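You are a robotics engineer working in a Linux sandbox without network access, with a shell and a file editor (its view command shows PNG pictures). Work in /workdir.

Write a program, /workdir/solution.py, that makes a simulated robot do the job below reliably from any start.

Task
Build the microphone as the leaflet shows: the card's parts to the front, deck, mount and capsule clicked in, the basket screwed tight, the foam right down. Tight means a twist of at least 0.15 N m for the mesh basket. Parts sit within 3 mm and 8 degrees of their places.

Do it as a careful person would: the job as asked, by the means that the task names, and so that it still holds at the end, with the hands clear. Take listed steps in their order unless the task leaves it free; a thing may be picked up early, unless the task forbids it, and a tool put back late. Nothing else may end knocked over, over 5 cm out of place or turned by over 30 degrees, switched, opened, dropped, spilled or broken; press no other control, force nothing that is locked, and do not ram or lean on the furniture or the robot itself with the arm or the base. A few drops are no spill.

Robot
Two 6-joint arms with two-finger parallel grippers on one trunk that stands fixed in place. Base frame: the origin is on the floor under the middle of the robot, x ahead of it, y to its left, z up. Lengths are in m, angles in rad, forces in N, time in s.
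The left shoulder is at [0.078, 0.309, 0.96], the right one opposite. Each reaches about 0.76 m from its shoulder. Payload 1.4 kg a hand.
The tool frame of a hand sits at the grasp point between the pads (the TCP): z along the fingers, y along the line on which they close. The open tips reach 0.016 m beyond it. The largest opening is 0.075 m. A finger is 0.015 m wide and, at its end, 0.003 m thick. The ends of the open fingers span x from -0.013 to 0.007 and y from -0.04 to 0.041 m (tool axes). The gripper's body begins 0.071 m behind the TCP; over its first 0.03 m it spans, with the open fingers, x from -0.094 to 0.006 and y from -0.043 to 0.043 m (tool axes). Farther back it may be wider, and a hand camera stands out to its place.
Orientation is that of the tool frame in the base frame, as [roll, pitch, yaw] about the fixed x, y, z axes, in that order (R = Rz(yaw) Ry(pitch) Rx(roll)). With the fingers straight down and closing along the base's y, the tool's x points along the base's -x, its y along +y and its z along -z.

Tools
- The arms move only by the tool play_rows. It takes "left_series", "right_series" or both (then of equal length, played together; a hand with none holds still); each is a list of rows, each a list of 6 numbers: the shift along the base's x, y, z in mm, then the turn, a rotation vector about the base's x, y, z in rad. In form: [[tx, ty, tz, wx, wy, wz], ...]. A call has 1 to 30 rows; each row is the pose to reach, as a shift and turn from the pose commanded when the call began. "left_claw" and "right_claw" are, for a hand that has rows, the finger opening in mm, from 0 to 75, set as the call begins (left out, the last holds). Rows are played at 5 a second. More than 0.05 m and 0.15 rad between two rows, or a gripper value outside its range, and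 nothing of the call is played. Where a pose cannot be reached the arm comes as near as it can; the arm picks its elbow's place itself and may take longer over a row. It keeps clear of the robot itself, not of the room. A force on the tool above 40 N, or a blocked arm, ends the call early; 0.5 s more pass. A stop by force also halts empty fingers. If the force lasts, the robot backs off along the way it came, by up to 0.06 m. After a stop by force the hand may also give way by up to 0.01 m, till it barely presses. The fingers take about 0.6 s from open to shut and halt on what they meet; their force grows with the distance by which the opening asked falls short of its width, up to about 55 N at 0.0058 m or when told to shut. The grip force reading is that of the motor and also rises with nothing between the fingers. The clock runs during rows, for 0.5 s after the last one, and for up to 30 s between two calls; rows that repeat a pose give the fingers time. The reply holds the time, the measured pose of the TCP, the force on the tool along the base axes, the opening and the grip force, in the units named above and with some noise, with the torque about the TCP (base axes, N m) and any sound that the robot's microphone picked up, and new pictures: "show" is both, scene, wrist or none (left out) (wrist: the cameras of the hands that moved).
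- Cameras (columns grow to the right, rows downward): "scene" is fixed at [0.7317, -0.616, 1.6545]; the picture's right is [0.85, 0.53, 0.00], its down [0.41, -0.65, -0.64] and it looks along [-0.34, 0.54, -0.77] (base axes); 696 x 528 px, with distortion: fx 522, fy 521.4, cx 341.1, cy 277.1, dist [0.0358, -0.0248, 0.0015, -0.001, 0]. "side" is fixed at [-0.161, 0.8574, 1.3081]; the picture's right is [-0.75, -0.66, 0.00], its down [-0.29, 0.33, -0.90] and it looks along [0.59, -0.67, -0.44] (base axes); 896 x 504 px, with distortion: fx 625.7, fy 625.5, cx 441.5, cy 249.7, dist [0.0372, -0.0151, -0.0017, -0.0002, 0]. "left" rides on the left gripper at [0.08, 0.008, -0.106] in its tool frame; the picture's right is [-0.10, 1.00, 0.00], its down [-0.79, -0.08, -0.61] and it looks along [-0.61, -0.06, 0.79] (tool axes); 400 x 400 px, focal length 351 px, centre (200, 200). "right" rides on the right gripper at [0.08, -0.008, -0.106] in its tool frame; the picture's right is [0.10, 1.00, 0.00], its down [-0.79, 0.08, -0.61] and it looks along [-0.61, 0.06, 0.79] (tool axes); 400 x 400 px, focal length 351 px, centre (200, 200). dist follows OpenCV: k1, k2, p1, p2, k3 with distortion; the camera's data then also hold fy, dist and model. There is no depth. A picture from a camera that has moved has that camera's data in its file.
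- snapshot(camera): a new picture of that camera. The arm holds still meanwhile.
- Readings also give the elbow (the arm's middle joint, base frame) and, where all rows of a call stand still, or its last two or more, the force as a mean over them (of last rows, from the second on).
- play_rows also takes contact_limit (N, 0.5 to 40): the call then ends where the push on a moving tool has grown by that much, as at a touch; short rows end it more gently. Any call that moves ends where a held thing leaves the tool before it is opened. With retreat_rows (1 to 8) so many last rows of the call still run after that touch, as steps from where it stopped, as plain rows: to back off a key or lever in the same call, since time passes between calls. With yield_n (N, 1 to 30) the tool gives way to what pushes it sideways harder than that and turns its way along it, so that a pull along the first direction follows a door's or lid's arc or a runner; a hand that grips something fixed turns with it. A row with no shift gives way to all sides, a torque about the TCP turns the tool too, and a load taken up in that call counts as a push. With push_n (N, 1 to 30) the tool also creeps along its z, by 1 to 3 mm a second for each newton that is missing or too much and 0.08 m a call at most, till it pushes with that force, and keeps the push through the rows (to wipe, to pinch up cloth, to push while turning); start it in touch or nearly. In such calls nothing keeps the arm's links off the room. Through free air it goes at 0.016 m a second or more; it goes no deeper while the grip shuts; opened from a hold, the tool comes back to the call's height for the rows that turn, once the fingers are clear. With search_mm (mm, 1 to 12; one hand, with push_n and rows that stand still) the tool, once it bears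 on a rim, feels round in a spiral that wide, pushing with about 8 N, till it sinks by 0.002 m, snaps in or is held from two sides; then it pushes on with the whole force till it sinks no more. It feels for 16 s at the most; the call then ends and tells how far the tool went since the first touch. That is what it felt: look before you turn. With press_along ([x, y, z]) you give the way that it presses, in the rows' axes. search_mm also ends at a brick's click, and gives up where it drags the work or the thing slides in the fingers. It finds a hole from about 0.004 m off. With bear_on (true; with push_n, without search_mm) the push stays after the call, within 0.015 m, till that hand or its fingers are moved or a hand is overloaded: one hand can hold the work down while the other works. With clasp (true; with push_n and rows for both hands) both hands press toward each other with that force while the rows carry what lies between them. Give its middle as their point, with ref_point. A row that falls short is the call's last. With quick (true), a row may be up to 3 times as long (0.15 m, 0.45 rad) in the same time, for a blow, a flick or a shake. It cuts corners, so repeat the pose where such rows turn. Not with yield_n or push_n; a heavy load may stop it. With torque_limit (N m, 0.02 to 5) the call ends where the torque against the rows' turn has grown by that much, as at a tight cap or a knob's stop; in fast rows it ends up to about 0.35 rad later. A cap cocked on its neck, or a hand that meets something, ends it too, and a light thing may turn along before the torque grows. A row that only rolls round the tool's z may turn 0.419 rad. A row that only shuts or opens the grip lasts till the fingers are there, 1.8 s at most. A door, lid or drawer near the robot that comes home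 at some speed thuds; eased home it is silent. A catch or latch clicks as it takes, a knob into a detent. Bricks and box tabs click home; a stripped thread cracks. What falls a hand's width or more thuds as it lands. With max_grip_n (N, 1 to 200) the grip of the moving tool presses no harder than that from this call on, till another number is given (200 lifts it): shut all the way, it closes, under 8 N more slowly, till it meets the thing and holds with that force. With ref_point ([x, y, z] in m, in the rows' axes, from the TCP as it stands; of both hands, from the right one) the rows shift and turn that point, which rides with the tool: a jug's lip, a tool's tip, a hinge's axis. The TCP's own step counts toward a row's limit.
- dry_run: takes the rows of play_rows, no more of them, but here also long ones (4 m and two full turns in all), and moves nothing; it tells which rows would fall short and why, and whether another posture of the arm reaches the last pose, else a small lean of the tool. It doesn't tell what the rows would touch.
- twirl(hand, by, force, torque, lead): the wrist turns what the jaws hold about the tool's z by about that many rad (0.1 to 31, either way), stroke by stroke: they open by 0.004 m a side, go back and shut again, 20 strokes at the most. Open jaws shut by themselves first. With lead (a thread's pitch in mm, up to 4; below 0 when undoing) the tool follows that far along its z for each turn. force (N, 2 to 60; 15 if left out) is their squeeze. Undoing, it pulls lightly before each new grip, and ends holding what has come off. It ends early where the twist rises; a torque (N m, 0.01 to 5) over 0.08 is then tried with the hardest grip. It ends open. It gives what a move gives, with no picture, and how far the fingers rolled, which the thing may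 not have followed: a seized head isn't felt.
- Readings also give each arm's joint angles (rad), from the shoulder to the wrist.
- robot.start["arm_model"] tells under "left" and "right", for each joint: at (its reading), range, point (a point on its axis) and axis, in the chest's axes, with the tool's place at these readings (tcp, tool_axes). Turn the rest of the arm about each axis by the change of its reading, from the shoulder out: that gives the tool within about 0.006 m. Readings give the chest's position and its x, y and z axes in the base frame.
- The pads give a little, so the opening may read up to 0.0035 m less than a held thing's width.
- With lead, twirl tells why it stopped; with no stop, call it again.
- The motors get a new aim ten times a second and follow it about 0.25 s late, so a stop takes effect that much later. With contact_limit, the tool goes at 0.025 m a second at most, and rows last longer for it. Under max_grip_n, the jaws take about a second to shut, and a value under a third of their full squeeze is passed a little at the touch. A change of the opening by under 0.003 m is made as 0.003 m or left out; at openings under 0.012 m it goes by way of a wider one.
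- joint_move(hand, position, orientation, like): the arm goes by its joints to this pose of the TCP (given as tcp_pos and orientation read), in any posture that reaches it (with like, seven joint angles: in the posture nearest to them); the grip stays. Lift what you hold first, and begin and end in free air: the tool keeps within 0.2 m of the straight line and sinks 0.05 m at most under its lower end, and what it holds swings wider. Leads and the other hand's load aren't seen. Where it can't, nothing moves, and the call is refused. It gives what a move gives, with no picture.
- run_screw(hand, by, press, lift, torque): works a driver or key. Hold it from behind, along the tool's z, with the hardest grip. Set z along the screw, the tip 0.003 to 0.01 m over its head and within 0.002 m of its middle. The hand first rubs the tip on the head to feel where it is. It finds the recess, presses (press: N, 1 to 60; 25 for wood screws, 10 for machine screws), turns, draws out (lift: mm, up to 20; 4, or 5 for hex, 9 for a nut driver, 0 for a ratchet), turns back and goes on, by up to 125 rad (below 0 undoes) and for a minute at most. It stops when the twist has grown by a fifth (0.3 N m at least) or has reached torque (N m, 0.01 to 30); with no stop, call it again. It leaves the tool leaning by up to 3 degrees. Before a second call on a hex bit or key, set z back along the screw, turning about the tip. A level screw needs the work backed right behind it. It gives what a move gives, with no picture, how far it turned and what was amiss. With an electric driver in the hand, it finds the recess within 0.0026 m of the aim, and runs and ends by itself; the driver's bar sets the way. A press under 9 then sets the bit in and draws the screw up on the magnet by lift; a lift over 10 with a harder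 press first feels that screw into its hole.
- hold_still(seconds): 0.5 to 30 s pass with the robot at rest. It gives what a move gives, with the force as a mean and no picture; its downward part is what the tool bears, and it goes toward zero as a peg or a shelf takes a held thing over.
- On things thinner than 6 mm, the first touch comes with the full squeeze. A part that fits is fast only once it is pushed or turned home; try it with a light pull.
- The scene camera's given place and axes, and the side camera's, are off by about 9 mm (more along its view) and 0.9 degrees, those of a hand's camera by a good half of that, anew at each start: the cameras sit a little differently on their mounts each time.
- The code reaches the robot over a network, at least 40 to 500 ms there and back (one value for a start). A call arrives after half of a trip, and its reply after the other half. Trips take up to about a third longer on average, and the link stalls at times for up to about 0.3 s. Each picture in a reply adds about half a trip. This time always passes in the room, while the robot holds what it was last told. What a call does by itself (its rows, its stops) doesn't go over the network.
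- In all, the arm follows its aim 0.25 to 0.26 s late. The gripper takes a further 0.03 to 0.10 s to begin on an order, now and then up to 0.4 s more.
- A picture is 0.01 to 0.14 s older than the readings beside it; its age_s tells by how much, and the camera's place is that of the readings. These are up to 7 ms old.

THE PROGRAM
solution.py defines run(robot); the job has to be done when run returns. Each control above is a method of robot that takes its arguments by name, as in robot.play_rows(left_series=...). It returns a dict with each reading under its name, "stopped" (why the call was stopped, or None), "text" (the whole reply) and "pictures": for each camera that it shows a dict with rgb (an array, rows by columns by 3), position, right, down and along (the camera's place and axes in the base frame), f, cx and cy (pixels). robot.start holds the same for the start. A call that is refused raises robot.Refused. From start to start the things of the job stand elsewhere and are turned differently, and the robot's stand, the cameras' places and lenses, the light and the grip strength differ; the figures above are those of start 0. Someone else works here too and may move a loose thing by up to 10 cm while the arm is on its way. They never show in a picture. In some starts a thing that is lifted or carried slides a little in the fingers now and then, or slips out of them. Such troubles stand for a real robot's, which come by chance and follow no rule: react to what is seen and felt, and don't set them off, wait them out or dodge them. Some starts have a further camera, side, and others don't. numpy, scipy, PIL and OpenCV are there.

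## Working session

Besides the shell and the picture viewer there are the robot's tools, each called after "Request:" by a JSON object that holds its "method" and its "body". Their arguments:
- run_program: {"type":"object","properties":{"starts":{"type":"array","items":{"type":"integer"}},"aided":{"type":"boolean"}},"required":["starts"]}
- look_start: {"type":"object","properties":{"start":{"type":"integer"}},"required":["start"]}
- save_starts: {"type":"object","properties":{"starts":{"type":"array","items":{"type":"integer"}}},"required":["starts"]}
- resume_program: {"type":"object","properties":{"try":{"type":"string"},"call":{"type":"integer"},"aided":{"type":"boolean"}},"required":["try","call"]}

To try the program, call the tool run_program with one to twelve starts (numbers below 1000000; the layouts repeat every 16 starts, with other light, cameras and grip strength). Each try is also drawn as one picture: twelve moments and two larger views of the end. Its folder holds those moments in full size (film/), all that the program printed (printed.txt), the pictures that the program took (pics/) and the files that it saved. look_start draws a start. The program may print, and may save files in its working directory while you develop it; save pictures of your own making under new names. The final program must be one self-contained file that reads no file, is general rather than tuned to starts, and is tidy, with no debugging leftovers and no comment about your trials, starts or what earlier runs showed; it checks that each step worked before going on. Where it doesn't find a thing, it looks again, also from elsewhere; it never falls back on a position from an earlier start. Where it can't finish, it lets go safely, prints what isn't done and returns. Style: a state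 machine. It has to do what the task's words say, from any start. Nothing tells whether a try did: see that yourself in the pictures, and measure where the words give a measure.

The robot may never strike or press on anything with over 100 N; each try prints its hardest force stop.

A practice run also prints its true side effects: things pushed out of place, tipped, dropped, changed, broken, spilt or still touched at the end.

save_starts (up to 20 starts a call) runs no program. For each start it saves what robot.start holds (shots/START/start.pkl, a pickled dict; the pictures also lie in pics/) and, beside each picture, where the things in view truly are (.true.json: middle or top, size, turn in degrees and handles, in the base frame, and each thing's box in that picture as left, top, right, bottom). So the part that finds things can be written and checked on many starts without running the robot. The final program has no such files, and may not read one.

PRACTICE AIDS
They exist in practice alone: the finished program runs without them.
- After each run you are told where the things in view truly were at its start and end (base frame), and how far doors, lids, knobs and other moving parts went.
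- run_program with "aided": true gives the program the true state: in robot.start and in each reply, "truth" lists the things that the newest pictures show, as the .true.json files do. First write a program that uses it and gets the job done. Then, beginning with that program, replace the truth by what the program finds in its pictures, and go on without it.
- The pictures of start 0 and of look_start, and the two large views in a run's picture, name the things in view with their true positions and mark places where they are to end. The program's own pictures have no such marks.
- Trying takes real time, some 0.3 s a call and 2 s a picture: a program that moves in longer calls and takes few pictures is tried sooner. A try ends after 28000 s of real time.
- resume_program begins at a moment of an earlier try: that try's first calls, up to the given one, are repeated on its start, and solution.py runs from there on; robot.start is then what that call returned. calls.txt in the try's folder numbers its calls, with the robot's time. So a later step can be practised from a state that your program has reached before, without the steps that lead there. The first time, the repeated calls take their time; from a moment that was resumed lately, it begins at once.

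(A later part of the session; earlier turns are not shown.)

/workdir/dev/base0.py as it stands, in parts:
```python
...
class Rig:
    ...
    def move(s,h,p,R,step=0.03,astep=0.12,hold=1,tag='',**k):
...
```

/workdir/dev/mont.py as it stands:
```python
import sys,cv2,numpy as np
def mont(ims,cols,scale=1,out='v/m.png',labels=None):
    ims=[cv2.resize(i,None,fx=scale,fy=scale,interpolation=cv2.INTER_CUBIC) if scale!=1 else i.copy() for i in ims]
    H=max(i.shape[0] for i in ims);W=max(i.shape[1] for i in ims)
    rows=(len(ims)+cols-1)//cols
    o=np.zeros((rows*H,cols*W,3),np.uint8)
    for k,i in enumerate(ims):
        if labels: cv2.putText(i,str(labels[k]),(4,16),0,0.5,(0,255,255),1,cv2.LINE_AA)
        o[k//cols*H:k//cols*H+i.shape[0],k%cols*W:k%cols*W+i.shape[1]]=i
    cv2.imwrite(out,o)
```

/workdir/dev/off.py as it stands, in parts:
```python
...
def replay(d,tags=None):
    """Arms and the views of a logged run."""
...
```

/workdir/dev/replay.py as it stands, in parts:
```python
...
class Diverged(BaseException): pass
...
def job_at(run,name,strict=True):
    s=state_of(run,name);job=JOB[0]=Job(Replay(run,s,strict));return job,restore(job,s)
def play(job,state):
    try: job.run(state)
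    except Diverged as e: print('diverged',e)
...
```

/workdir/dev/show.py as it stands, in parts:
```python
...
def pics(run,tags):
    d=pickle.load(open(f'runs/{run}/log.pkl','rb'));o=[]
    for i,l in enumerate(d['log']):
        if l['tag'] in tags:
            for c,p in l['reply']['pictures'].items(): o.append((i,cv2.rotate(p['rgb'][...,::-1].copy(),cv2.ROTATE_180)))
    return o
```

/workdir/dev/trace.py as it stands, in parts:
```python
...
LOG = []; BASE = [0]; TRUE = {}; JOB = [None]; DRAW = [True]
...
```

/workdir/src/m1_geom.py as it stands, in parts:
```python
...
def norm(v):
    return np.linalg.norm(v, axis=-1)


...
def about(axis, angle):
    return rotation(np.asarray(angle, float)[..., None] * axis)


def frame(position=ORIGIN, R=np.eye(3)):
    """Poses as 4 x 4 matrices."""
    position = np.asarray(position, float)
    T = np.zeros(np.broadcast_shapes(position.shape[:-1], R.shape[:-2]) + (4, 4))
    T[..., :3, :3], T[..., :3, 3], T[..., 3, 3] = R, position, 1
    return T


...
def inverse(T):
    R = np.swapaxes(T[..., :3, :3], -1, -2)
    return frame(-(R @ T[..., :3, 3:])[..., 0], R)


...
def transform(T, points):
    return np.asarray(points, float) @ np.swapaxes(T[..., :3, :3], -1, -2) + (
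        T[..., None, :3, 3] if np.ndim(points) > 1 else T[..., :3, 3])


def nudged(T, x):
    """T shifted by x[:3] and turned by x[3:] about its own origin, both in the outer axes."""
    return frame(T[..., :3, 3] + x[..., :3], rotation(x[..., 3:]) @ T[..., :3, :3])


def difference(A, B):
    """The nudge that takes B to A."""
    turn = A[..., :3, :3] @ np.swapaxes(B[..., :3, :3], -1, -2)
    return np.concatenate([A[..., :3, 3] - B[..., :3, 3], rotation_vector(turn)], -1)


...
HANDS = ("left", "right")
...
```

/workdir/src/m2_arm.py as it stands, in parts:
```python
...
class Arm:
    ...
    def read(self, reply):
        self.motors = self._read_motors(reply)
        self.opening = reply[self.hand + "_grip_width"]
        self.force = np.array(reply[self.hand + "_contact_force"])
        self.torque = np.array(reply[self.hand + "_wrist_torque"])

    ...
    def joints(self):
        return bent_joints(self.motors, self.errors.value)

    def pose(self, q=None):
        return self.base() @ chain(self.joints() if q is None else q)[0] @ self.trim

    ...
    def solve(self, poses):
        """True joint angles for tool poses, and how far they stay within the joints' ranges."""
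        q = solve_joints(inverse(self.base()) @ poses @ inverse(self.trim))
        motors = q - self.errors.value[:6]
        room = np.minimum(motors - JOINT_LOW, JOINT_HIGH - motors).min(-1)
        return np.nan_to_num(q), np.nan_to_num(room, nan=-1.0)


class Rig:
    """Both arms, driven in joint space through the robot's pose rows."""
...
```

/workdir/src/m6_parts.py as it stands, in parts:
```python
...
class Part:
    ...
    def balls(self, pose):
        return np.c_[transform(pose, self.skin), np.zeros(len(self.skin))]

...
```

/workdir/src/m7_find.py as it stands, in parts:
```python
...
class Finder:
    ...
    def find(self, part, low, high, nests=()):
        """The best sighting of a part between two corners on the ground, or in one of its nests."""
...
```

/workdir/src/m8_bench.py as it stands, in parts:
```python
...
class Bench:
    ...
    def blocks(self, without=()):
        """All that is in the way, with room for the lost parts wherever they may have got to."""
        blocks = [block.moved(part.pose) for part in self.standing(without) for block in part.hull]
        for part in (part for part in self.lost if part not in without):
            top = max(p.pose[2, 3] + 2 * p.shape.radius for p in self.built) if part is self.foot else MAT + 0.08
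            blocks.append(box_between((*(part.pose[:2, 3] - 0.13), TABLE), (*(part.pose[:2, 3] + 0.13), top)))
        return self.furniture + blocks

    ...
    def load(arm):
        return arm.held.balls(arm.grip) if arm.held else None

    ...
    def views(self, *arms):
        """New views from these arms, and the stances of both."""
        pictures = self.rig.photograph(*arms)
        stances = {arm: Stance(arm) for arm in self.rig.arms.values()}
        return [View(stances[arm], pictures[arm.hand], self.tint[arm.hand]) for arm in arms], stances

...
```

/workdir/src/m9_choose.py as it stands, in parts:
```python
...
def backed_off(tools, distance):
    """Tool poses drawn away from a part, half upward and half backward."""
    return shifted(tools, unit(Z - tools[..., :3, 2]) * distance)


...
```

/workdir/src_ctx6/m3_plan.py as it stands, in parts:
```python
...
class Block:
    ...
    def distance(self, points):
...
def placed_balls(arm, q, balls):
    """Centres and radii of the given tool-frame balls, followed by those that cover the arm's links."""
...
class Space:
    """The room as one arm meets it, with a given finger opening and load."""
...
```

```bash
cd /workdir && cat > dev/calls.py <<'E'
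"""usage: calls.py RUN a b: what the moving arm did in these calls"""
import pickle,sys,numpy as np
np.set_printoptions(precision=1,suppress=True,linewidth=190)
d=pickle.load(open(f'/workdir/runs/{sys.argv[1]}/log.pkl','rb'))
for i in range(int(sys.argv[2]),int(sys.argv[3])+1):
    l=d['log'][i-1-d['base']];a=l['args'];r=l['reply'];h='left' if 'left_series' in a or a.get('hand')=='left' else 'right';s=np.array(a.get(h+'_series',[[0]*6]))
    print(i,h[0],len(s),s[-1]*[1,1,1,57.3,57.3,57.3],a.get(h+'_claw',''),a.get('show',''),np.array(r[h+'_tcp_pos'])*1e3,'F',np.array(r[h+'_contact_force']),f"w{r[h+'_grip_width']*1e3:.1f}",r['stopped'] or '',r.get('heard') or '')
E
python3 dev/calls.py 022_start11 43 56; python3 dev/calls.py 022_start11 95 116; python3 -c "
import pickle;d=pickle.load(open('runs/022_start11/log.pkl','rb'));t=d['log'][177]['reply']['text'];i=t.find('out of reach');print(t[i-200:i+300])"
```

```text
43 l 4 [ 0.4 -0.1 -1.5 -0.  -0.1 -0.1]   [496.3  26.8 890.4] F [0.8 0.2 0.4] w55.1  
44 l 1 [0. 0. 0. 0. 0. 0.] 0.0  [496.3  26.6 890.4] F [ 1.6 -1.   0.2] w36.9  
45 l 13 [ 33.1 -18.  120.6  -7.9 -13.1   0.8]   [483.9  35.1 893.9] F [-1.7  0.2  0.2] w36.0 stopped in row 13 (left hand): the arm was blocked; the commanded pose is now the measured one 
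46 l 25 [ 21.9  -9.4 188.7  -6.6 -11.6   0.9]   [ 495.    28.5 1014.5] F [  0.    0.6 -15.4] w36.9  
47 r 4 [-1.5  1.4  0.6  0.   0.  -0.1]   [ 239.3 -378.1  999.6] F [ 0.6 -0.6  0.2] w75.1  
48 l 17 [ -30.5  -61.1 -100.7   -7.1   -1.    16. ]   [453.9 -24.4 924.8] F [  1.   -2.7 -10.8] w36.9  
49 l 11 [  1.2  -1.4 -17.3   0.    0.    0. ]   [454.3 -24.7 908.3] F [  1.3  -0.3 -11. ] w36.9  
50 l 4 [-1.2 -0.5 -2.2  0.4 -0.4  0.6]   [449.4 -25.4 904.2] F [  0.8  -0.7 -11.4] w36.9  
51 l 4 [-0.4 -0.2 -0.1  0.  -0.1  0.2]   [449.8 -24.9 904.2] F [ -3.5   2.8 -11.7] w36.9  
52 l 4 [-0.6 -0.4  0.1  0.3 -0.2  0. ]   [449.7 -25.1 904.3] F [  0.4   1.3 -11.5] w36.9  
53 l 16 [ 2.9  0.2 -9.1 -0.7  0.7 -0.8]   [454.7 -24.  898.2] F [  1.1  -1.5 -10.3] w36.9  
54 l 4 [-22.6  13.7 -55.    7.    8.5  -1.7]   [450.  -23.4 891.9] F [ 1.2  0.7 -4.1] w36.9  
55 l 1 [0. 0. 0. 0. 0. 0.] 45.900000000000006  [455.9 -25.  895.9] F [-0.6  1.9 -2.2] w45.9  
56 l 10 [-13.7  -1.   34.6   0.3  -0.6   0.2]   [452.  -31.3 944.5] F [ 2.5 -3.   0.5] w45.9  
95 l 1 [0. 0. 0. 0. 0. 0.]  wrist [406.9  68.  852.8] F [-2.6  2.  -1.3] w49.9  
96 l 1 [0. 0. 0. 0. 0. 0.] 50.0  [407.   68.  852.9] F [-2.7  1.2 -2.6] w49.9  
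97 l 10 [  1.9  -3.3 -33.    0.1   0.2  -0. ]   [405.7  65.  819.8] F [-4.2  3.4 -1.3] w49.9  
98 l 4 [ 0.1  0.1 -1.8 -0.  -0.  -0. ]   [403.7  65.4 812.7] F [-3.1  1.3 -2.9] w49.9  
99 l 4 [ 0.1 -0.1 -0.1  0.1  0.2 -0.1]   [402.4  64.8 811.6] F [ 1.5 -2.3 -2.1] w49.9  
100 l 4 [ 0.  -0.  -0.   0.1  0.1 -0. ]   [402.6  65.4 811.7] F [ 2.4 -1.9 -1.7] w49.9  
101 l 4 [ 0.1  0.2  0.  -0.5  0.4  0.4]   [403.1  66.5 811.9] F [ 0.   0.1 -3.1] w49.9  
102 l 4 [-0.1 -0.2 -0.   0.6 -0.4 -0.3]   [402.3  68.  811.7] F [-1.2  0.5 -2.9] w49.9  
103 l 4 [ 0.1  0.  -0.1 -0.4  0.3 -0. ]   [401.9  68.2 811.8] F [-1.8  0.3 -2.2] w49.9  
104 l 4 [-0.2  0.   0.2  0.4 -0.2 -0.1]   [402.4  69.5 812.1] F [-0.1 -0.3 -3.6] w49.9  
105 l 4 [-0.2  0.3  0.2 -0.4  0.4 -0.2]   [403.   66.  815.2] F [-2.   0.7 -2.6] w49.9  
106 l 11 [  0.7  -1.  -15.3   0.2  -0.7   0.4]   [403.8  70.7 797.3] F [-1.5  1.7 -1.6] w49.9  
107 l 4 [ 0.   0.1 -1.  -0.4 -0.2 -0. ]   [402.5  68.  797.5] F [-1.6  1.3 -1.8] w49.9  
108 l 4 [-0.  -0.1  0.   0.2 -0.1  0.1]   [404.5  66.6 798.2] F [-3.4  2.2 -1.7] w49.9  
109 l 4 [ 0.   0.  -0.  -0.1  0.3 -0.1]   [403.6  69.5 796.9] F [-1.9  2.  -1.9] w49.9  
110 l 4 [ 0.  -0.1 -0.   0.3  0.   0. ]   [402.3  67.8 797.3] F [ 0.9 -1.  -0.8] w49.9  
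111 l 4 [ 0.   0.  -0.  -0.3  0.2 -0. ]   [400.   64.9 797. ] F [ 0.1 -0.3 -0.8] w49.9  
112 l 4 [ 0.   0.   0.  -0.1  0.1  0.3]   [403.4  65.4 797.2] F [-0.5 -0.5 -1.4] w49.9  
113 l 4 [ 0.   0.   0.  -0.2  0.1 -0.3]   [401.4  67.  797.4] F [ 1.3 -1.9 -1.5] w49.9  
114 l 4 [-0.1 -0.1 -0.   0.6 -0.3  0.1]   [402.6  67.8 797.2] F [-0.7  0.7 -1.7] w49.9  
115 l 1 [0. 0. 0. 0. 0. 0.] 50.0  [402.6  67.4 797.4] F [-0.7  0.9 -3. ] w49.9  
116 l 10 [ 1.7  2.8 46.6 -1.  -0.3  0.4]   [410.7  71.2 842.4] F [-0.7  1.  -2.5] w49.9  
left_wrist_torque: [-0.19, -0.05, 0.04]
left_grip_width: 0.0749
left_gripper_force: 0.1
left_joint angles: [0.506, 0.707, 0.0, 0.785, 1.489, 1.733, 1.946]
left_elbow: [0.227, 0.207, 1.1609]
left hand out of reach, approached as far as the arm can: row 1 (row 1: joint 4 at its end (1 is at the shoulder); short by 0.011 m and 0.035 rad)
right_tcp_pos: [0.2402, -0.3777, 1.0003]
right_orientation: [3.131, 0.096, 3.119]
right_contact_force: [-0.4, 0.5, -0.9]
right_wrist_torque: [0.0, -0.02, 0.01]
rig
```

View /workdir/runs/022_start11/ex0060.jpg

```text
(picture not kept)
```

```bash
cd /workdir && cat > dev/t40.py <<'E'
import sys
exec(open('/workdir/dev/replay.py').read())
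np.set_printoptions(precision=0)
_f=Rig.follow
a,b=int(sys.argv[3]),int(sys.argv[4])
def f(self,arm,path,push=None,free=True,**k):
    q0=arm.joints();lag=arm.lag.copy();r=_f(self,arm,path,push,free,**k);n=BASE[0]+len(LOG)
    if a<=n<=b: print(n,len(path),'want',(path[-1]-q0)*1e3,'got',(arm.joints()-q0)*1e3,'lag',np.where(path[-1]>q0,lag[0],lag[1])*1e3,'tcp',difference(arm.pose(),arm.pose(path[-1]))[:3]*1e3)
    if n==a: print('q',np.degrees(arm.joints()))
    if n>=b: raise Diverged()
    return r
Rig.follow=f
play(*job_at(sys.argv[1],sys.argv[2]))
E
python3 dev/t40.py 022_start11 0091_take 97 114;python3 dev/t40.py 022_start11 0033_take 38 43
```

```text
97 7 want [-22.  92.  34. -72. -28. -15.] got [ -8.  61.  38. -86.  -2.  -8.] lag [13. 43. 46. 28. 15. 14.] tcp [ 6. -2. 11.]
q [-34.  39.  89.  44.   3.  15.]
98 1 want [-14.  33.   0.   8. -26.  -6.] got [-2. 22. -7.  4. -1. -4.] lag [20. 50. -5. -3. 22. 19.] tcp [ 5. -2.  6.]
99 1 want [-12.  15.   0.  10. -24.   0.] got [-4.  5. -3.  4. -2.  0.] lag [27. 55. -5. -0. 29. 20.] tcp [ 3. -3.  4.]
100 1 want [ -8.  12.   0.   9. -22.   0.] got [ -3.   0.  -1.   2. -10.   0.] lag [33. 55. -5.  4. 36. 20.] tcp [ 3. -2.  5.]
101 1 want [ 0. 13.  0.  8.  0. -3.] got [ 8. -0.  0.  1. 12. -9.] lag [37. 55. -5.  9. 43. 20.] tcp [ 4. -1.  5.]
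102 1 want [-14.  13.   0.   7. -24.   6.] got [ -6.   1.  -1.   8. -15.  22.] lag [37. 55. -5. 14. 43. 34.] tcp [3. 1. 5.]
103 1 want [ -4.  13.   0.   0.   0. -14.] got [  6.  -0.   0.   1.  11. -14.] lag [42. 55. -5. 21. 49. 16.] tcp [3. 1. 5.]
104 1 want [-13.  13.   0.   0. -19.   0.] got [ -1.  -0.  -1.   3. -10.   1.] lag [49. 55. -5. 21. 49. 16.] tcp [3. 2. 5.]
105 1 want [-9. 13.  0.  0.  0.  6.] got [ -1.  -0. -13.  10.  17.  19.] lag [55. 55. -5. 21. 55. 27.] tcp [ 4. -2.  8.]
106 8 want [-12.  37.  39. -69. -28. -23.] got [  2.  16.  50. -75. -24. -16.] lag [55. 55. 44. 21. 55. 16.] tcp [4. 4. 5.]
107 1 want [-13.  17.   0.  -6.   0.  -6.] got [-1.  0. -1. -1. 14. -9.] lag [55. 55. -5. 16. 55. 21.] tcp [3. 1. 7.]
108 1 want [-14.  17.   0.  -4. -19.   0.] got [ -6.   0.  -4.  -3. -14.  -1.] lag [55. 55. -5. 20. 55. 19.] tcp [ 5. -0.  7.]
109 1 want [-7. 19.  0.  4.  0.  4.] got [10.  7. -5. 13. 15.  8.] lag [55. 55. -5. 14. 55. 20.] tcp [4. 3. 6.]
110 1 want [-18.  16.   0.  -4. -19.  -5.] got [-10.  -0.  -1.   2. -13.  -8.] lag [55. 55. -5. 20. 55. 19.] tcp [3. 1. 6.]
111 1 want [-6. 17.  0. -5.  0.  6.] got [-5.  1. -0.  1.  9.  1.] lag [55. 55. -5. 24. 55. 17.] tcp [ 0. -2.  6.]
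112 1 want [ 0. 16.  0. -6. -8.  0.] got [  4.  -1.   0. -10.  -3.   0.] lag [55. 55. -5. 28. 55. 16.] tcp [ 4. -1.  6.]
113 1 want [-3. 16.  0.  5.  0.  6.] got [ 4.  0. -1. 12. 11.  9.] lag [55. 55. -5.  8. 55. 20.] tcp [2. 0. 6.]
114 1 want [-12.  17.   0.  -7. -23.  -8.] got [ -3.   0.   1.  -4. -18.  -6.] lag [55. 55. -5. 24. 55. 16.] tcp [3. 1. 6.]
diverged 
39 5 want [ 11.  80.  19. -96.   2.   4.] got [  11.   73.   27. -103.    0.    5.] lag [12. 22. 17. 24. 20. 17.] tcp [0. 0. 2.]
40 1 want [ 0.  9.  0. -7.  0.  0.] got [ 1.  5. -1. -1.  0. -0.] lag [10. 27. 24. 18. 22. 16.] tcp [-0.  1.  1.]
41 1 want [ 0.  4.  0. -4.  0. -7.] got [-1.  2. -0. -2. -0. -7.] lag [10. 29. 24. 22. 22. 16.] tcp [-0. -0.  1.]
42 6 want [  5.  40.  -1. -36.   5.  10.] got [  9.  43.   2. -37.   7.   7.] lag [12. 31. 24. 24. 21. 16.] tcp [ 0.  2. -2.]
43 1 want [-3.  0.  0. -5.  0.  5.] got [-4. -0. -0. -7. -0.  7.] lag [10. 26. 24. 22. 22. 18.] tcp [ 0. -0.  0.]
diverged 
```

```bash
cd /workdir && cat > dev/t41.py <<'E'
import sys
exec(open('/workdir/dev/replay.py').read())
job,st=job_at('022_start11','0091_take');b=job.bench;arm=job.move.arm;p=job.part
tool=p.pose@inverse(job.move.turn)@job.move.hold
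print(tool[:3]*1e3,b.foot.pose[:3,3]*1e3)
for d in (0,.016,.05):
    q=arm.solve(backed_off(tool,d))[0];sp=Space(arm,b.blocks([p]),opening=.05);c,r=placed_balls(arm,q,sp.balls)
    for k,bl in enumerate(sp.blocks):
        g=bl.distance(c)-r
        if g.min()<.02: print(d,k,bl.pose[:3,3]*1e3,'gap',g.min()*1e3,sp.balls[g.argmin()]*1e3 if g.argmin()<len(sp.balls) else 'link')
print([transform(inverse(tool),transform(b.foot.pose,[x,0,.128]))*1e3 for x in (-.016,.016)])
E
python3 dev/t41.py; ls runs/022_start11/film runs/022_start11/pics | head -30; sed -n 95,97p runs/022_start11/calls.txt | cut -c1-200
```

```text
[[-648.7  758.1   67.2  397. ]
 [ 753.9  652.2  -79.4   77.6]
 [-104.1   -0.8 -994.6  790.8]] [457.3 -12.1 769. ]
0 0 [700.   0. 380.] gap 14.141555560920228 [ 6.8 27.5 16.2  0. ]
0 1 [456.2  48.4 744. ] gap 5.141555543614638 [ 6.8 27.5 16.2  0. ]
0 14 [457.5   3.8 859.5] gap 4.177186951416789 [-80. -13. -87.  18.]
0.016 14 [457.5   3.8 859.5] gap 5.448258572907951 [-80. -13. -87.  18.]
[array([-129.9,  -23.5,  -93.1]), array([-106. ,   -2.4,  -95.7])]
runs/022_start11/film:
00_0s.png
01_32s.png
02_61s.png
03_84s.png
04_137s.png
05_180s.png
06_233s.png
07_295s.png
08_365s.png
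09_431s.png
10_546s.png
11_652s.png

runs/022_start11/pics:
000_left.json
000_left.png
000_right.json
000_right.png
000_scene.json
000_scene.png
000_side.json
000_side.png
006_left.json
006_left.png
012_right.json
012_right.png
016_left.json
016_left.png
020_left.json
95 302.6 s play_rows
96 303.8 s play_rows
97 306.6 s play_rows
```

```bash
cd /workdir && python3 dev/t40.py 022_start11 0047_take 48 60;  python3 dev/t40.py 022_start11 0057_take 58 94; python3 -c "
from PIL import Image;im=Image.open('runs/022_start11/film/07_295s.png');print(im.size)"
```

```text
48 14 want [-188.    3.  401. -335. -259. -398.] got [-193.    8.  364. -339. -276. -375.] lag [10. 29. 11. 21. 22. 17.] tcp [ 8. -6. 11.]
q [-45.  31.  85.  31. -28. -37.]
49 8 want [  4.  13.  79. -56.  17. -23.] got [  1.  15.  46. -64.   0.  -7.] lag [ 9. 29. 11. 21. 20. 17.] tcp [ 8. -6. 11.]
50 1 want [ -4.   0.  40.   0.   0. -23.] got [-9.  0. 12. -0. -5.  0.] lag [10. 26. 11. 21. 22. 17.] tcp [ 4. -6.  9.]
51 1 want [  3.   0.  28.   0.   0. -26.] got [ 0.  0.  0.  0. -5. -6.] lag [ 9. 26. 11. 21. 22. 17.] tcp [ 5. -5.  9.]
52 1 want [  0.   0.  28.   0.   0. -19.] got [-1.  0. -0. -0. -4. -3.] lag [10. 26. 11. 21. 22. 17.] tcp [ 6. -5.  9.]
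53 13 want [ 14.  11.  45. -30.  30.  -8.] got [ 11.  10.  13. -35.   9.   1.] lag [ 9. 29. 11. 21. 20. 17.] tcp [ 9. -6. 12.]
56 7 want [-24. -74. -40. 126. -13. -23.] got [-29. -69. -63.  88. -48.  -4.] lag [10. 26. 24. 20. 22. 17.] tcp [11. -6. 11.]
59 11 want [222. 151.  12. 355. 587. 916.] got [238. 129. -16. 365. 619. 913.] lag [ 9. 29. 11. 27. 20. 18.] tcp [ 8. -4. 15.]
take: the card is not where it was expected
diverged 
59 11 want [222. 151.  12. 355. 587. 916.] got [238. 129. -16. 365. 619. 913.] lag [ 9. 29. 11. 27. 20. 18.] tcp [ 8. -4. 15.]
take: the card is not where it was expected
62 21 want [   1.  -25. -440.  465.    0.    1.] got [  10.  -29. -516.  481.   17.    2.] lag [ 2. 29. 10. 20. 13. 20.] tcp [ 9. -5. 21.]
65 10 want [  122.   -62.   466.  -112.   -37. -1139.] got [  101.   -60.   389.   -82.   -73. -1168.] lag [ 2. 27. 11. 21. 15. 24.] tcp [11. -8. 15.]
67 9 want [ -44. -298.  442.  -42.  -44.  224.] got [ -54. -318.  390.  -28.  -61.  201.] lag [ 6. 28. 18. 28.  8. 20.] tcp [10. -7. 16.]
69 19 want [ 895. -441.  204.   77.   76. 1088.] got [ 878. -455.  151.   92.  104. 1064.] lag [ 9. 21. 25. 13. 13. 27.] tcp [10. -6. 15.]
70 25 want [1172.  543. -201. -544.  188. 2162.] got [1179.  547. -205. -539.  188. 2167.] lag [ 7. 24. 26. 16. 19. 17.] tcp [-2.  2. -1.]
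72 6 want [ 153. -143.   69.  227.  -32. -345.] got [ 155. -140.   71.  230.  -34. -338.] lag [ 2. 24. 20. 13. 26. 23.] tcp [-1. -0. -2.]
74 26 want [-1340.  -391.   125.   301.  -153. -1834.] got [-1341.  -401.   130.   298.  -157. -1836.] lag [ 8. 26. 19. 11. 25. 27.] tcp [-1.  1.  1.]
76 24 want [-960.  877. -349. -481.  -32.  -91.] got [-943.  860. -360. -492.    6.  -95.] lag [-1. 36.  3. 35.  1. 17.] tcp [ 7. -4.  9.]
take: the card is not where it was expected
79 20 want [   1.  -46. -408.  454.    0.    1.] got [   9.  -22. -465.  455.   16.    2.] lag [16. 14. -4.  6.  6. 34.] tcp [11. -5.  5.]
82 8 want [  22.  -85.  438.    2. -210.  679.] got [  50.  -59.  343.   54. -141.  711.] lag [16. 21. 32.  6.  8. 34.] tcp [10. -7.  9.]
85 14 want [   50.    64.   -71.  -249.   -35. -2834.] got [   28.   143.  -234.  -137.   -98. -2863.] lag [ 9. 43. -5. 28. 15. 14.] tcp [11. -5.  6.]
87 26 want [ 863. -908.  786.  101.  183. 2273.] got [ 851. -933.  748.  105.  204. 2250.] lag [16. 28. 39. -1.  6. 27.] tcp [ 8. -4. 13.]
88 27 want [1209.  820. -672.   13.   80. -553.] got [1210.  818. -677.   15.   78. -552.] lag [ 1. 21. 23. 13. 19. 26.] tcp [-0.  1.  1.]
90 8 want [-285.  -94.  214. -363. -239.  -96.] got [-282.  -82.  216. -363. -236.  -98.] lag [ 8. 19. 15. 20. 22. 27.] tcp [-1.  0. -5.]
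92 22 want [-929. -730.  454.  354.  162.  650.] got [-928. -744.  457.  352.  160.  650.] lag [10. 26. 14. 12. 20. 13.] tcp [-1.  1.  2.]
94 24 want [-962.  888. -364. -466.  -24.  -92.] got [-944.  863. -369. -485.    3.  -81.] lag [ 6. 36. -5. 35.  8.  7.] tcp [ 9. -3. 10.]
diverged 
(640, 400)
```

View /workdir/runs/022_start11/film/07_295s.png

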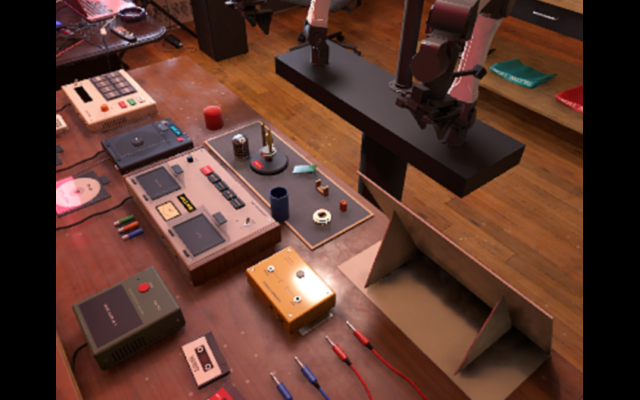

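```bash
cd /workdir && cat > dev/t42.py <<'E'
import sys,glob
exec(open('/workdir/dev/off.py').read())
np.set_printoptions(precision=0)
rows=[]
for f in sorted(glob.glob('runs/0*/log.pkl')):
    d=pickle.load(open(f,'rb'))
    if not isinstance(d,dict) or 'log' not in d: print('skip',f);continue
    def pose(r,h):
        a,b,c=r[h+'_orientation'];return frame(r[h+'_tcp_pos'],about(Z,c)@about(Y,b)@about(X,a))
    if d.get('base') or 'clock' in d['start'] and d['start']['clock']>0: 
        cmd=None
    cmd={h:pose(d['start'],h) for h in HANDS};prev=d['start']
    for i,l in enumerate(d['log']):
        a,r=l.get('args',{}),l['reply']
        if 'left_tcp_pos' not in r: continue
        for h in HANDS:
            if l['name']=='joint_move' and a['hand']==h:
                x,y,z=a['orientation'];cmd[h]=frame(a['position'],about(Z,z)@about(Y,y)@about(X,x))
            if h+'_series' in a:
                cmd[h]=nudged(cmd[h],np.array(a[h+'_series'][-1])*[1e-3,1e-3,1e-3,1,1,1])
                e=difference(cmd[h],pose(prev if r['stopped'] else r,h))
                rows.append((norm(e[:3])*1e3,norm(e[3:])*1e3,f[5:-8],i+1,len(a[h+'_series']),np.array(r[h+'_contact_force']),(r['stopped'] or '')[:70]))
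                if r['stopped'] or 'out of reach' in r['text']: cmd[h]=pose(r,h)
        prev=r
print('stopped');[print('%.0f mm %.0f mrad'%r[:2],*r[2:]) for r in rows if r[-1]]
print('by mm');[print('%.0f mm %.0f mrad'%r[:2],*r[2:]) for r in sorted(rows,key=lambda r:-r[0])[:12] if not r[-1]]
print('by rad');[print('%.0f mm %.0f mrad'%r[:2],*r[2:]) for r in sorted(rows,key=lambda r:-r[1])[:12] if not r[-1]]
E
python3 dev/t42.py
```

```text
stopped
142 mm 469 mrad 006_start11 65 9 [1. 0. 2.] stopped in row 9 (right hand): the arm was blocked (hand on something 
1 mm 8 mrad 020_start11 12 1 [-0. -0. -0.] stopped in row 1 (right hand): the held thing left the tool; the comma
126 mm 265 mrad 022_start11 45 13 [-2.  0.  0.] stopped in row 13 (left hand): the arm was blocked; the commanded pose
by mm
145 mm 315 mrad 022_start11 178 13 [-8.  5. -4.] 
119 mm 23 mrad 002_start0 14 6 [-3.  2. -2.] 
107 mm 302 mrad 015_start11 48 12 [ -1.  -0. -15.] 
106 mm 348 mrad 006_start11 64 9 [ 1.  1. 14.] 
104 mm 321 mrad 015_start11 223 5 [ 3. -2. 24.] 
95 mm 305 mrad 014_start6 88 5 [ 0.  1. 22.] 
92 mm 284 mrad 015_start11 222 5 [ 1. -1. 20.] 
88 mm 292 mrad 015_start11 313 5 [ 1. -2. 18.] 
88 mm 288 mrad 016_start11 36 5 [ 2. -2. 18.] 
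87 mm 279 mrad 015_start11 271 5 [ 1.  0. 17.] 
by rad
106 mm 348 mrad 006_start11 64 9 [ 1.  1. 14.] 
104 mm 321 mrad 015_start11 223 5 [ 3. -2. 24.] 
145 mm 315 mrad 022_start11 178 13 [-8.  5. -4.] 
95 mm 305 mrad 014_start6 88 5 [ 0.  1. 22.] 
107 mm 302 mrad 015_start11 48 12 [ -1.  -0. -15.] 
88 mm 292 mrad 015_start11 313 5 [ 1. -2. 18.] 
88 mm 288 mrad 016_start11 36 5 [ 2. -2. 18.] 
92 mm 284 mrad 015_start11 222 5 [ 1. -1. 20.] 
79 mm 280 mrad 020_start11 69 4 [-2. -3. 16.] 
87 mm 279 mrad 015_start11 271 5 [ 1.  0. 17.] 
82 mm 274 mrad 021_start11 61 4 [ 2.  2. 18.] 
```

```bash
cd /workdir && python3 - <<'E'
import pickle,numpy as np
np.set_printoptions(precision=2,suppress=True,linewidth=190)
d=pickle.load(open('runs/022_start11/log.pkl','rb'));l=d['log'][44]
print(np.array(l['args']['left_series'])[:,[0,1,2,3,4]].T);print(l['reply']['text'][:700]);print(d['log'][43]['reply']['clock'],d['log'][43]['reply']['left_joint angles'])
d=pickle.load(open('runs/015_start11/log.pkl','rb'))
for i in (46,47):
    l=d['log'][i];h='left' if 'left_series' in l['args'] else 'right';print(np.array(l['args'][h+'_series'])[:,[0,1,2,3,4]].T,l['reply'][h+'_tcp_pos'],l['reply'][h+'_joint angles'],l['reply']['clock'])
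d=pickle.load(open('runs/006_start11/log.pkl','rb'));print(d['log'][64]['reply']['stopped'])
for i in (62,63,64):
    l=d['log'][i];h='right';print(np.array(l['args'][h+'_series'])[-1],l['reply'][h+'_tcp_pos'],l['reply'][h+'_contact_force'],l['reply']['clock'])
E
```

```text
[[ 14.6   26.98  37.    36.07  35.18  34.38  33.7   33.17  32.83  32.71  32.71  32.71  33.06]
 [ -8.51 -15.52 -20.91 -20.24 -19.6  -19.02 -18.52 -18.14 -17.89 -17.8  -17.8  -17.8  -18.05]
 [ 34.11  70.1  107.76 115.18 122.1  128.29 133.51 137.52 140.1  141.02 141.02 141.02 120.59]
 [ -0.05  -0.1   -0.15  -0.15  -0.15  -0.15  -0.15  -0.15  -0.15  -0.15  -0.15  -0.15  -0.14]
 [ -0.08  -0.17  -0.25  -0.25  -0.25  -0.25  -0.25  -0.25  -0.25  -0.25  -0.25  -0.25  -0.23]]
clock: 146.2
left_tcp_pos: [0.4839, 0.0351, 0.8939]
left_orientation: [-3.133, 0.649, 2.861]
left_contact_force: [-1.7, 0.2, 0.2]
left_wrist_torque: [-0.18, -0.23, 0.0]
left_grip_width: 0.036
left_gripper_force: 53.7
left_joint angles: [0.597, 0.527, 0.0, 1.587, 0.401, 1.751, 0.253]
left_elbow: [0.186, 0.2142, 1.188]
right_tcp_pos: [0.2392, -0.3784, 0.9997]
right_orientation: [3.128, 0.087, 3.113]
right_contact_force: [0.2, 0.4, 0.3]
right_wrist_torque: [0.0, -0.01, 0.01]
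right_grip_width: 0.0751
right_gripper_force: 0.0
right_joint angles: [-0.374, -0.202, 0.0, 1.916, 1.349, 1.529, -0.344]
right_elbow: [0.029, -0.288, 1.2188]
left joints allow a turn about the tool's z of: [2.269, -1.745]
c
142.4 [0.597, 0.524, 0.0, 1.656, 0.234, 1.752, 0.253]
[[0.]
 [0.]
 [0.]
 [0.]
 [0.]] [0.4961, 0.0268, 0.8909] [0.599, 0.527, 0.0, 1.646, 0.251, 1.759, 0.26] 131.8
[[ 13.77  25.74  35.79  35.08  34.42  33.85  33.4   33.11  33.    33.    33.    33.97]
 [ -7.77 -14.32 -19.56 -19.04 -18.56 -18.15 -17.83 -17.61 -17.54 -17.54 -17.54 -18.2 ]
 [ 30.63  62.84  96.47 102.76 108.51 113.43 117.28 119.78 120.67 120.67 120.67 108.56]
 [ -0.04  -0.09  -0.14  -0.14  -0.14  -0.14  -0.14  -0.14  -0.14  -0.14  -0.14  -0.13]
 [ -0.08  -0.15  -0.23  -0.23  -0.23  -0.23  -0.23  -0.23  -0.23  -0.23  -0.23  -0.22]] [0.4929, 0.0308, 0.902] [0.597, 0.52, 0.0, 1.59, 0.354, 1.763, 0.258] 134.9
stopped in row 9 (right hand): the arm was blocked (hand on something outside); the commanded pose is now the measured one
[-23.07  -8.17 -16.97  -0.03   0.09   0.  ] [0.4558, -0.16, 0.7806] [-1.1, 0.2, 10.2] 144.7
[-30.24 -10.72 -17.99  -0.04   0.11   0.  ] [0.4539, -0.1619, 0.7788] [1.0, 1.1, 13.6] 147.2
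[-31.43 -11.15 -14.25  -0.04   0.11   0.  ] [0.4577, -0.1597, 0.7824] [0.8, 0.2, 1.5] 150.2
```

```bash
cd /workdir && cat > dev/pics.py <<'E'
"""usage: pics.py RUN a b [cols scale]: montage of the wrist pictures of these calls -> /tmp/m.png"""
import pickle,sys,numpy as np,cv2
d=pickle.load(open(f'/workdir/runs/{sys.argv[1]}/log.pkl','rb'));ims=[]
for i in range(int(sys.argv[2]),int(sys.argv[3])+1):
    for h,p in (d['log'][i-1-d['base']]['reply'].get('pictures') or {}).items():
        im=cv2.rotate((255*(p['rgb'][:330,:,::-1]/255.)**.7).astype(np.uint8),cv2.ROTATE_180);cv2.putText(im,f'{i}{h[0]}',(4,14),0,.5,(0,255,255),1);ims.append(im)
c=int(sys.argv[4]) if len(sys.argv)>4 else min(3,len(ims));s=float(sys.argv[5]) if len(sys.argv)>5 else 1
ims+=[ims[0]*0]*(-len(ims)%c);cv2.imwrite('/tmp/m.png',cv2.resize(np.vstack([np.hstack(ims[k:k+c]) for k in range(0,len(ims),c)]),None,fx=s,fy=s,interpolation=cv2.INTER_AREA if s<1 else cv2.INTER_CUBIC))
E
python3 dev/pics.py 022_start11 119 129 4 0.8
```

```text
(no output)
```

View /tmp/m.png

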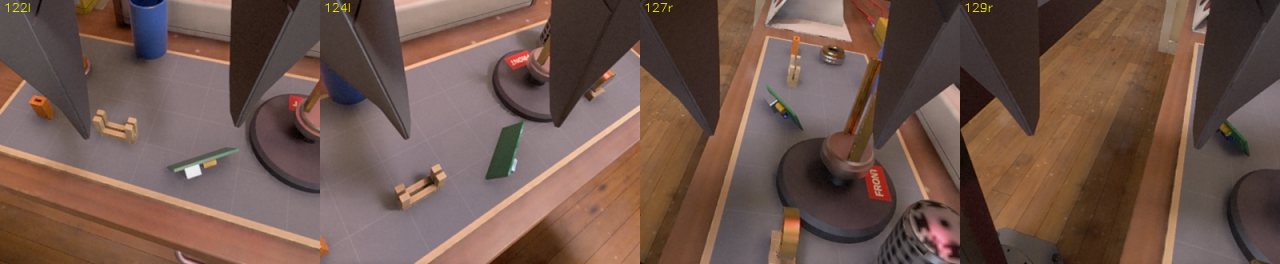

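```bash
cd /workdir && python3 - <<'E'
exec(open('dev/off.py').read())
import glob
print(glob.glob('cache/found*'))
d=pickle.load(open('cache/found_010_start30.pkl','rb')) if os.path.exists('cache/found_010_start30.pkl') else None
print(type(d))
E
ls cache | head -40; cat dev/t14.py
```

```text
['cache/found14.pkl', 'cache/found4.pkl', 'cache/found3.pkl', 'cache/found6.pkl', 'cache/found5.pkl', 'cache/found11.pkl', 'cache/found0.pkl', 'cache/found8.pkl', 'cache/found15.pkl', 'cache/found2.pkl', 'cache/found12.pkl', 'cache/found1.pkl', 'cache/found13.pkl', 'cache/found7.pkl', 'cache/found9.pkl', 'cache/found10.pkl']
<class 'NoneType'>
004_start0.pkl
004_start3.pkl
009_start0.pkl
009_start1.pkl
009_start2.pkl
009_start3.pkl
009_start4.pkl
009_start5.pkl
009_start6.pkl
009_start7.pkl
010_start24.pkl
010_start25.pkl
010_start26.pkl
010_start27.pkl
010_start28.pkl
010_start29.pkl
010_start30.pkl
010_start31.pkl
colours.pkl
found0.pkl
found1.pkl
found10.pkl
found11.pkl
found12.pkl
found13.pkl
found14.pkl
found15.pkl
found2.pkl
found3.pkl
found4.pkl
found5.pkl
found6.pkl
found7.pkl
found8.pkl
found9.pkl
poses.pkl
# planner check on the found poses
exec(open('dev/off.py').read())
class R: pass
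def setup(k):
    c=cached(SURVEYS[k]);r=R();r.start=pickle.load(open(f'shots/{k}/start.pkl','rb'));rig=Rig(r);bench=Bench(rig);F=pickle.load(open(f'cache/found{k}.pkl','rb'));bench.board=c['board']
    for p in bench.parts: p.pose=F[p.name]
    bench.furniture=[TABLE_TOP,*(b.moved(bench.board) for b in BOARD_HULL),*(Block(*b) for b in F['dev']),*(b.moved(F['leaflet']) for b in LEAFLET_HULL)]
    return bench
def plan_all(k,stop=None):
    bench=setup(k);t=time.time();foot=bench.foot;out=[f'{k:2d} foot']
    site=Chooser(bench,foot).building_site()
    for _ in range(3):
        plan=Chooser(bench,foot).toward(site)
        if not plan: break
        out.append(f'{plan.arm.hand[0]}{np.degrees(lean(plan.hold)):.0f}');foot.pose=plan.goal
    out.append(str(np.r_[foot.pose[:2,3]*100,heading(foot.pose[:2,0])*57.3].round().astype(int)))
    for p in bench.parts[1:]:
        if p.name==stop: return bench,p
        plan=Chooser(bench,p).straight_home();ly='' if abs(p.pose[2,2])>.9 else '_'
        for _ in range(2):
          if not plan:
            via=Chooser(bench,p).by_way_of_the_mat()
            if via: out.append(f'[{via.arm.hand[0]}{np.degrees(lean(via.hold)):.0f}]');p.pose=via.goal;plan=Chooser(bench,p).straight_home()
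        out.append(p.name[:4]+ly+' '+(f'{plan.arm.hand[0]}{np.degrees(lean(plan.hold)):.0f}{"" if plan.through else "*"}' if plan else '---'));p.pose=p.home();bench.built.append(p)
    print(' '.join(out),round(time.time()-t),flush=True)
if __name__=='__main__':
    for k in eval(sys.argv[1]): plan_all(k)
```

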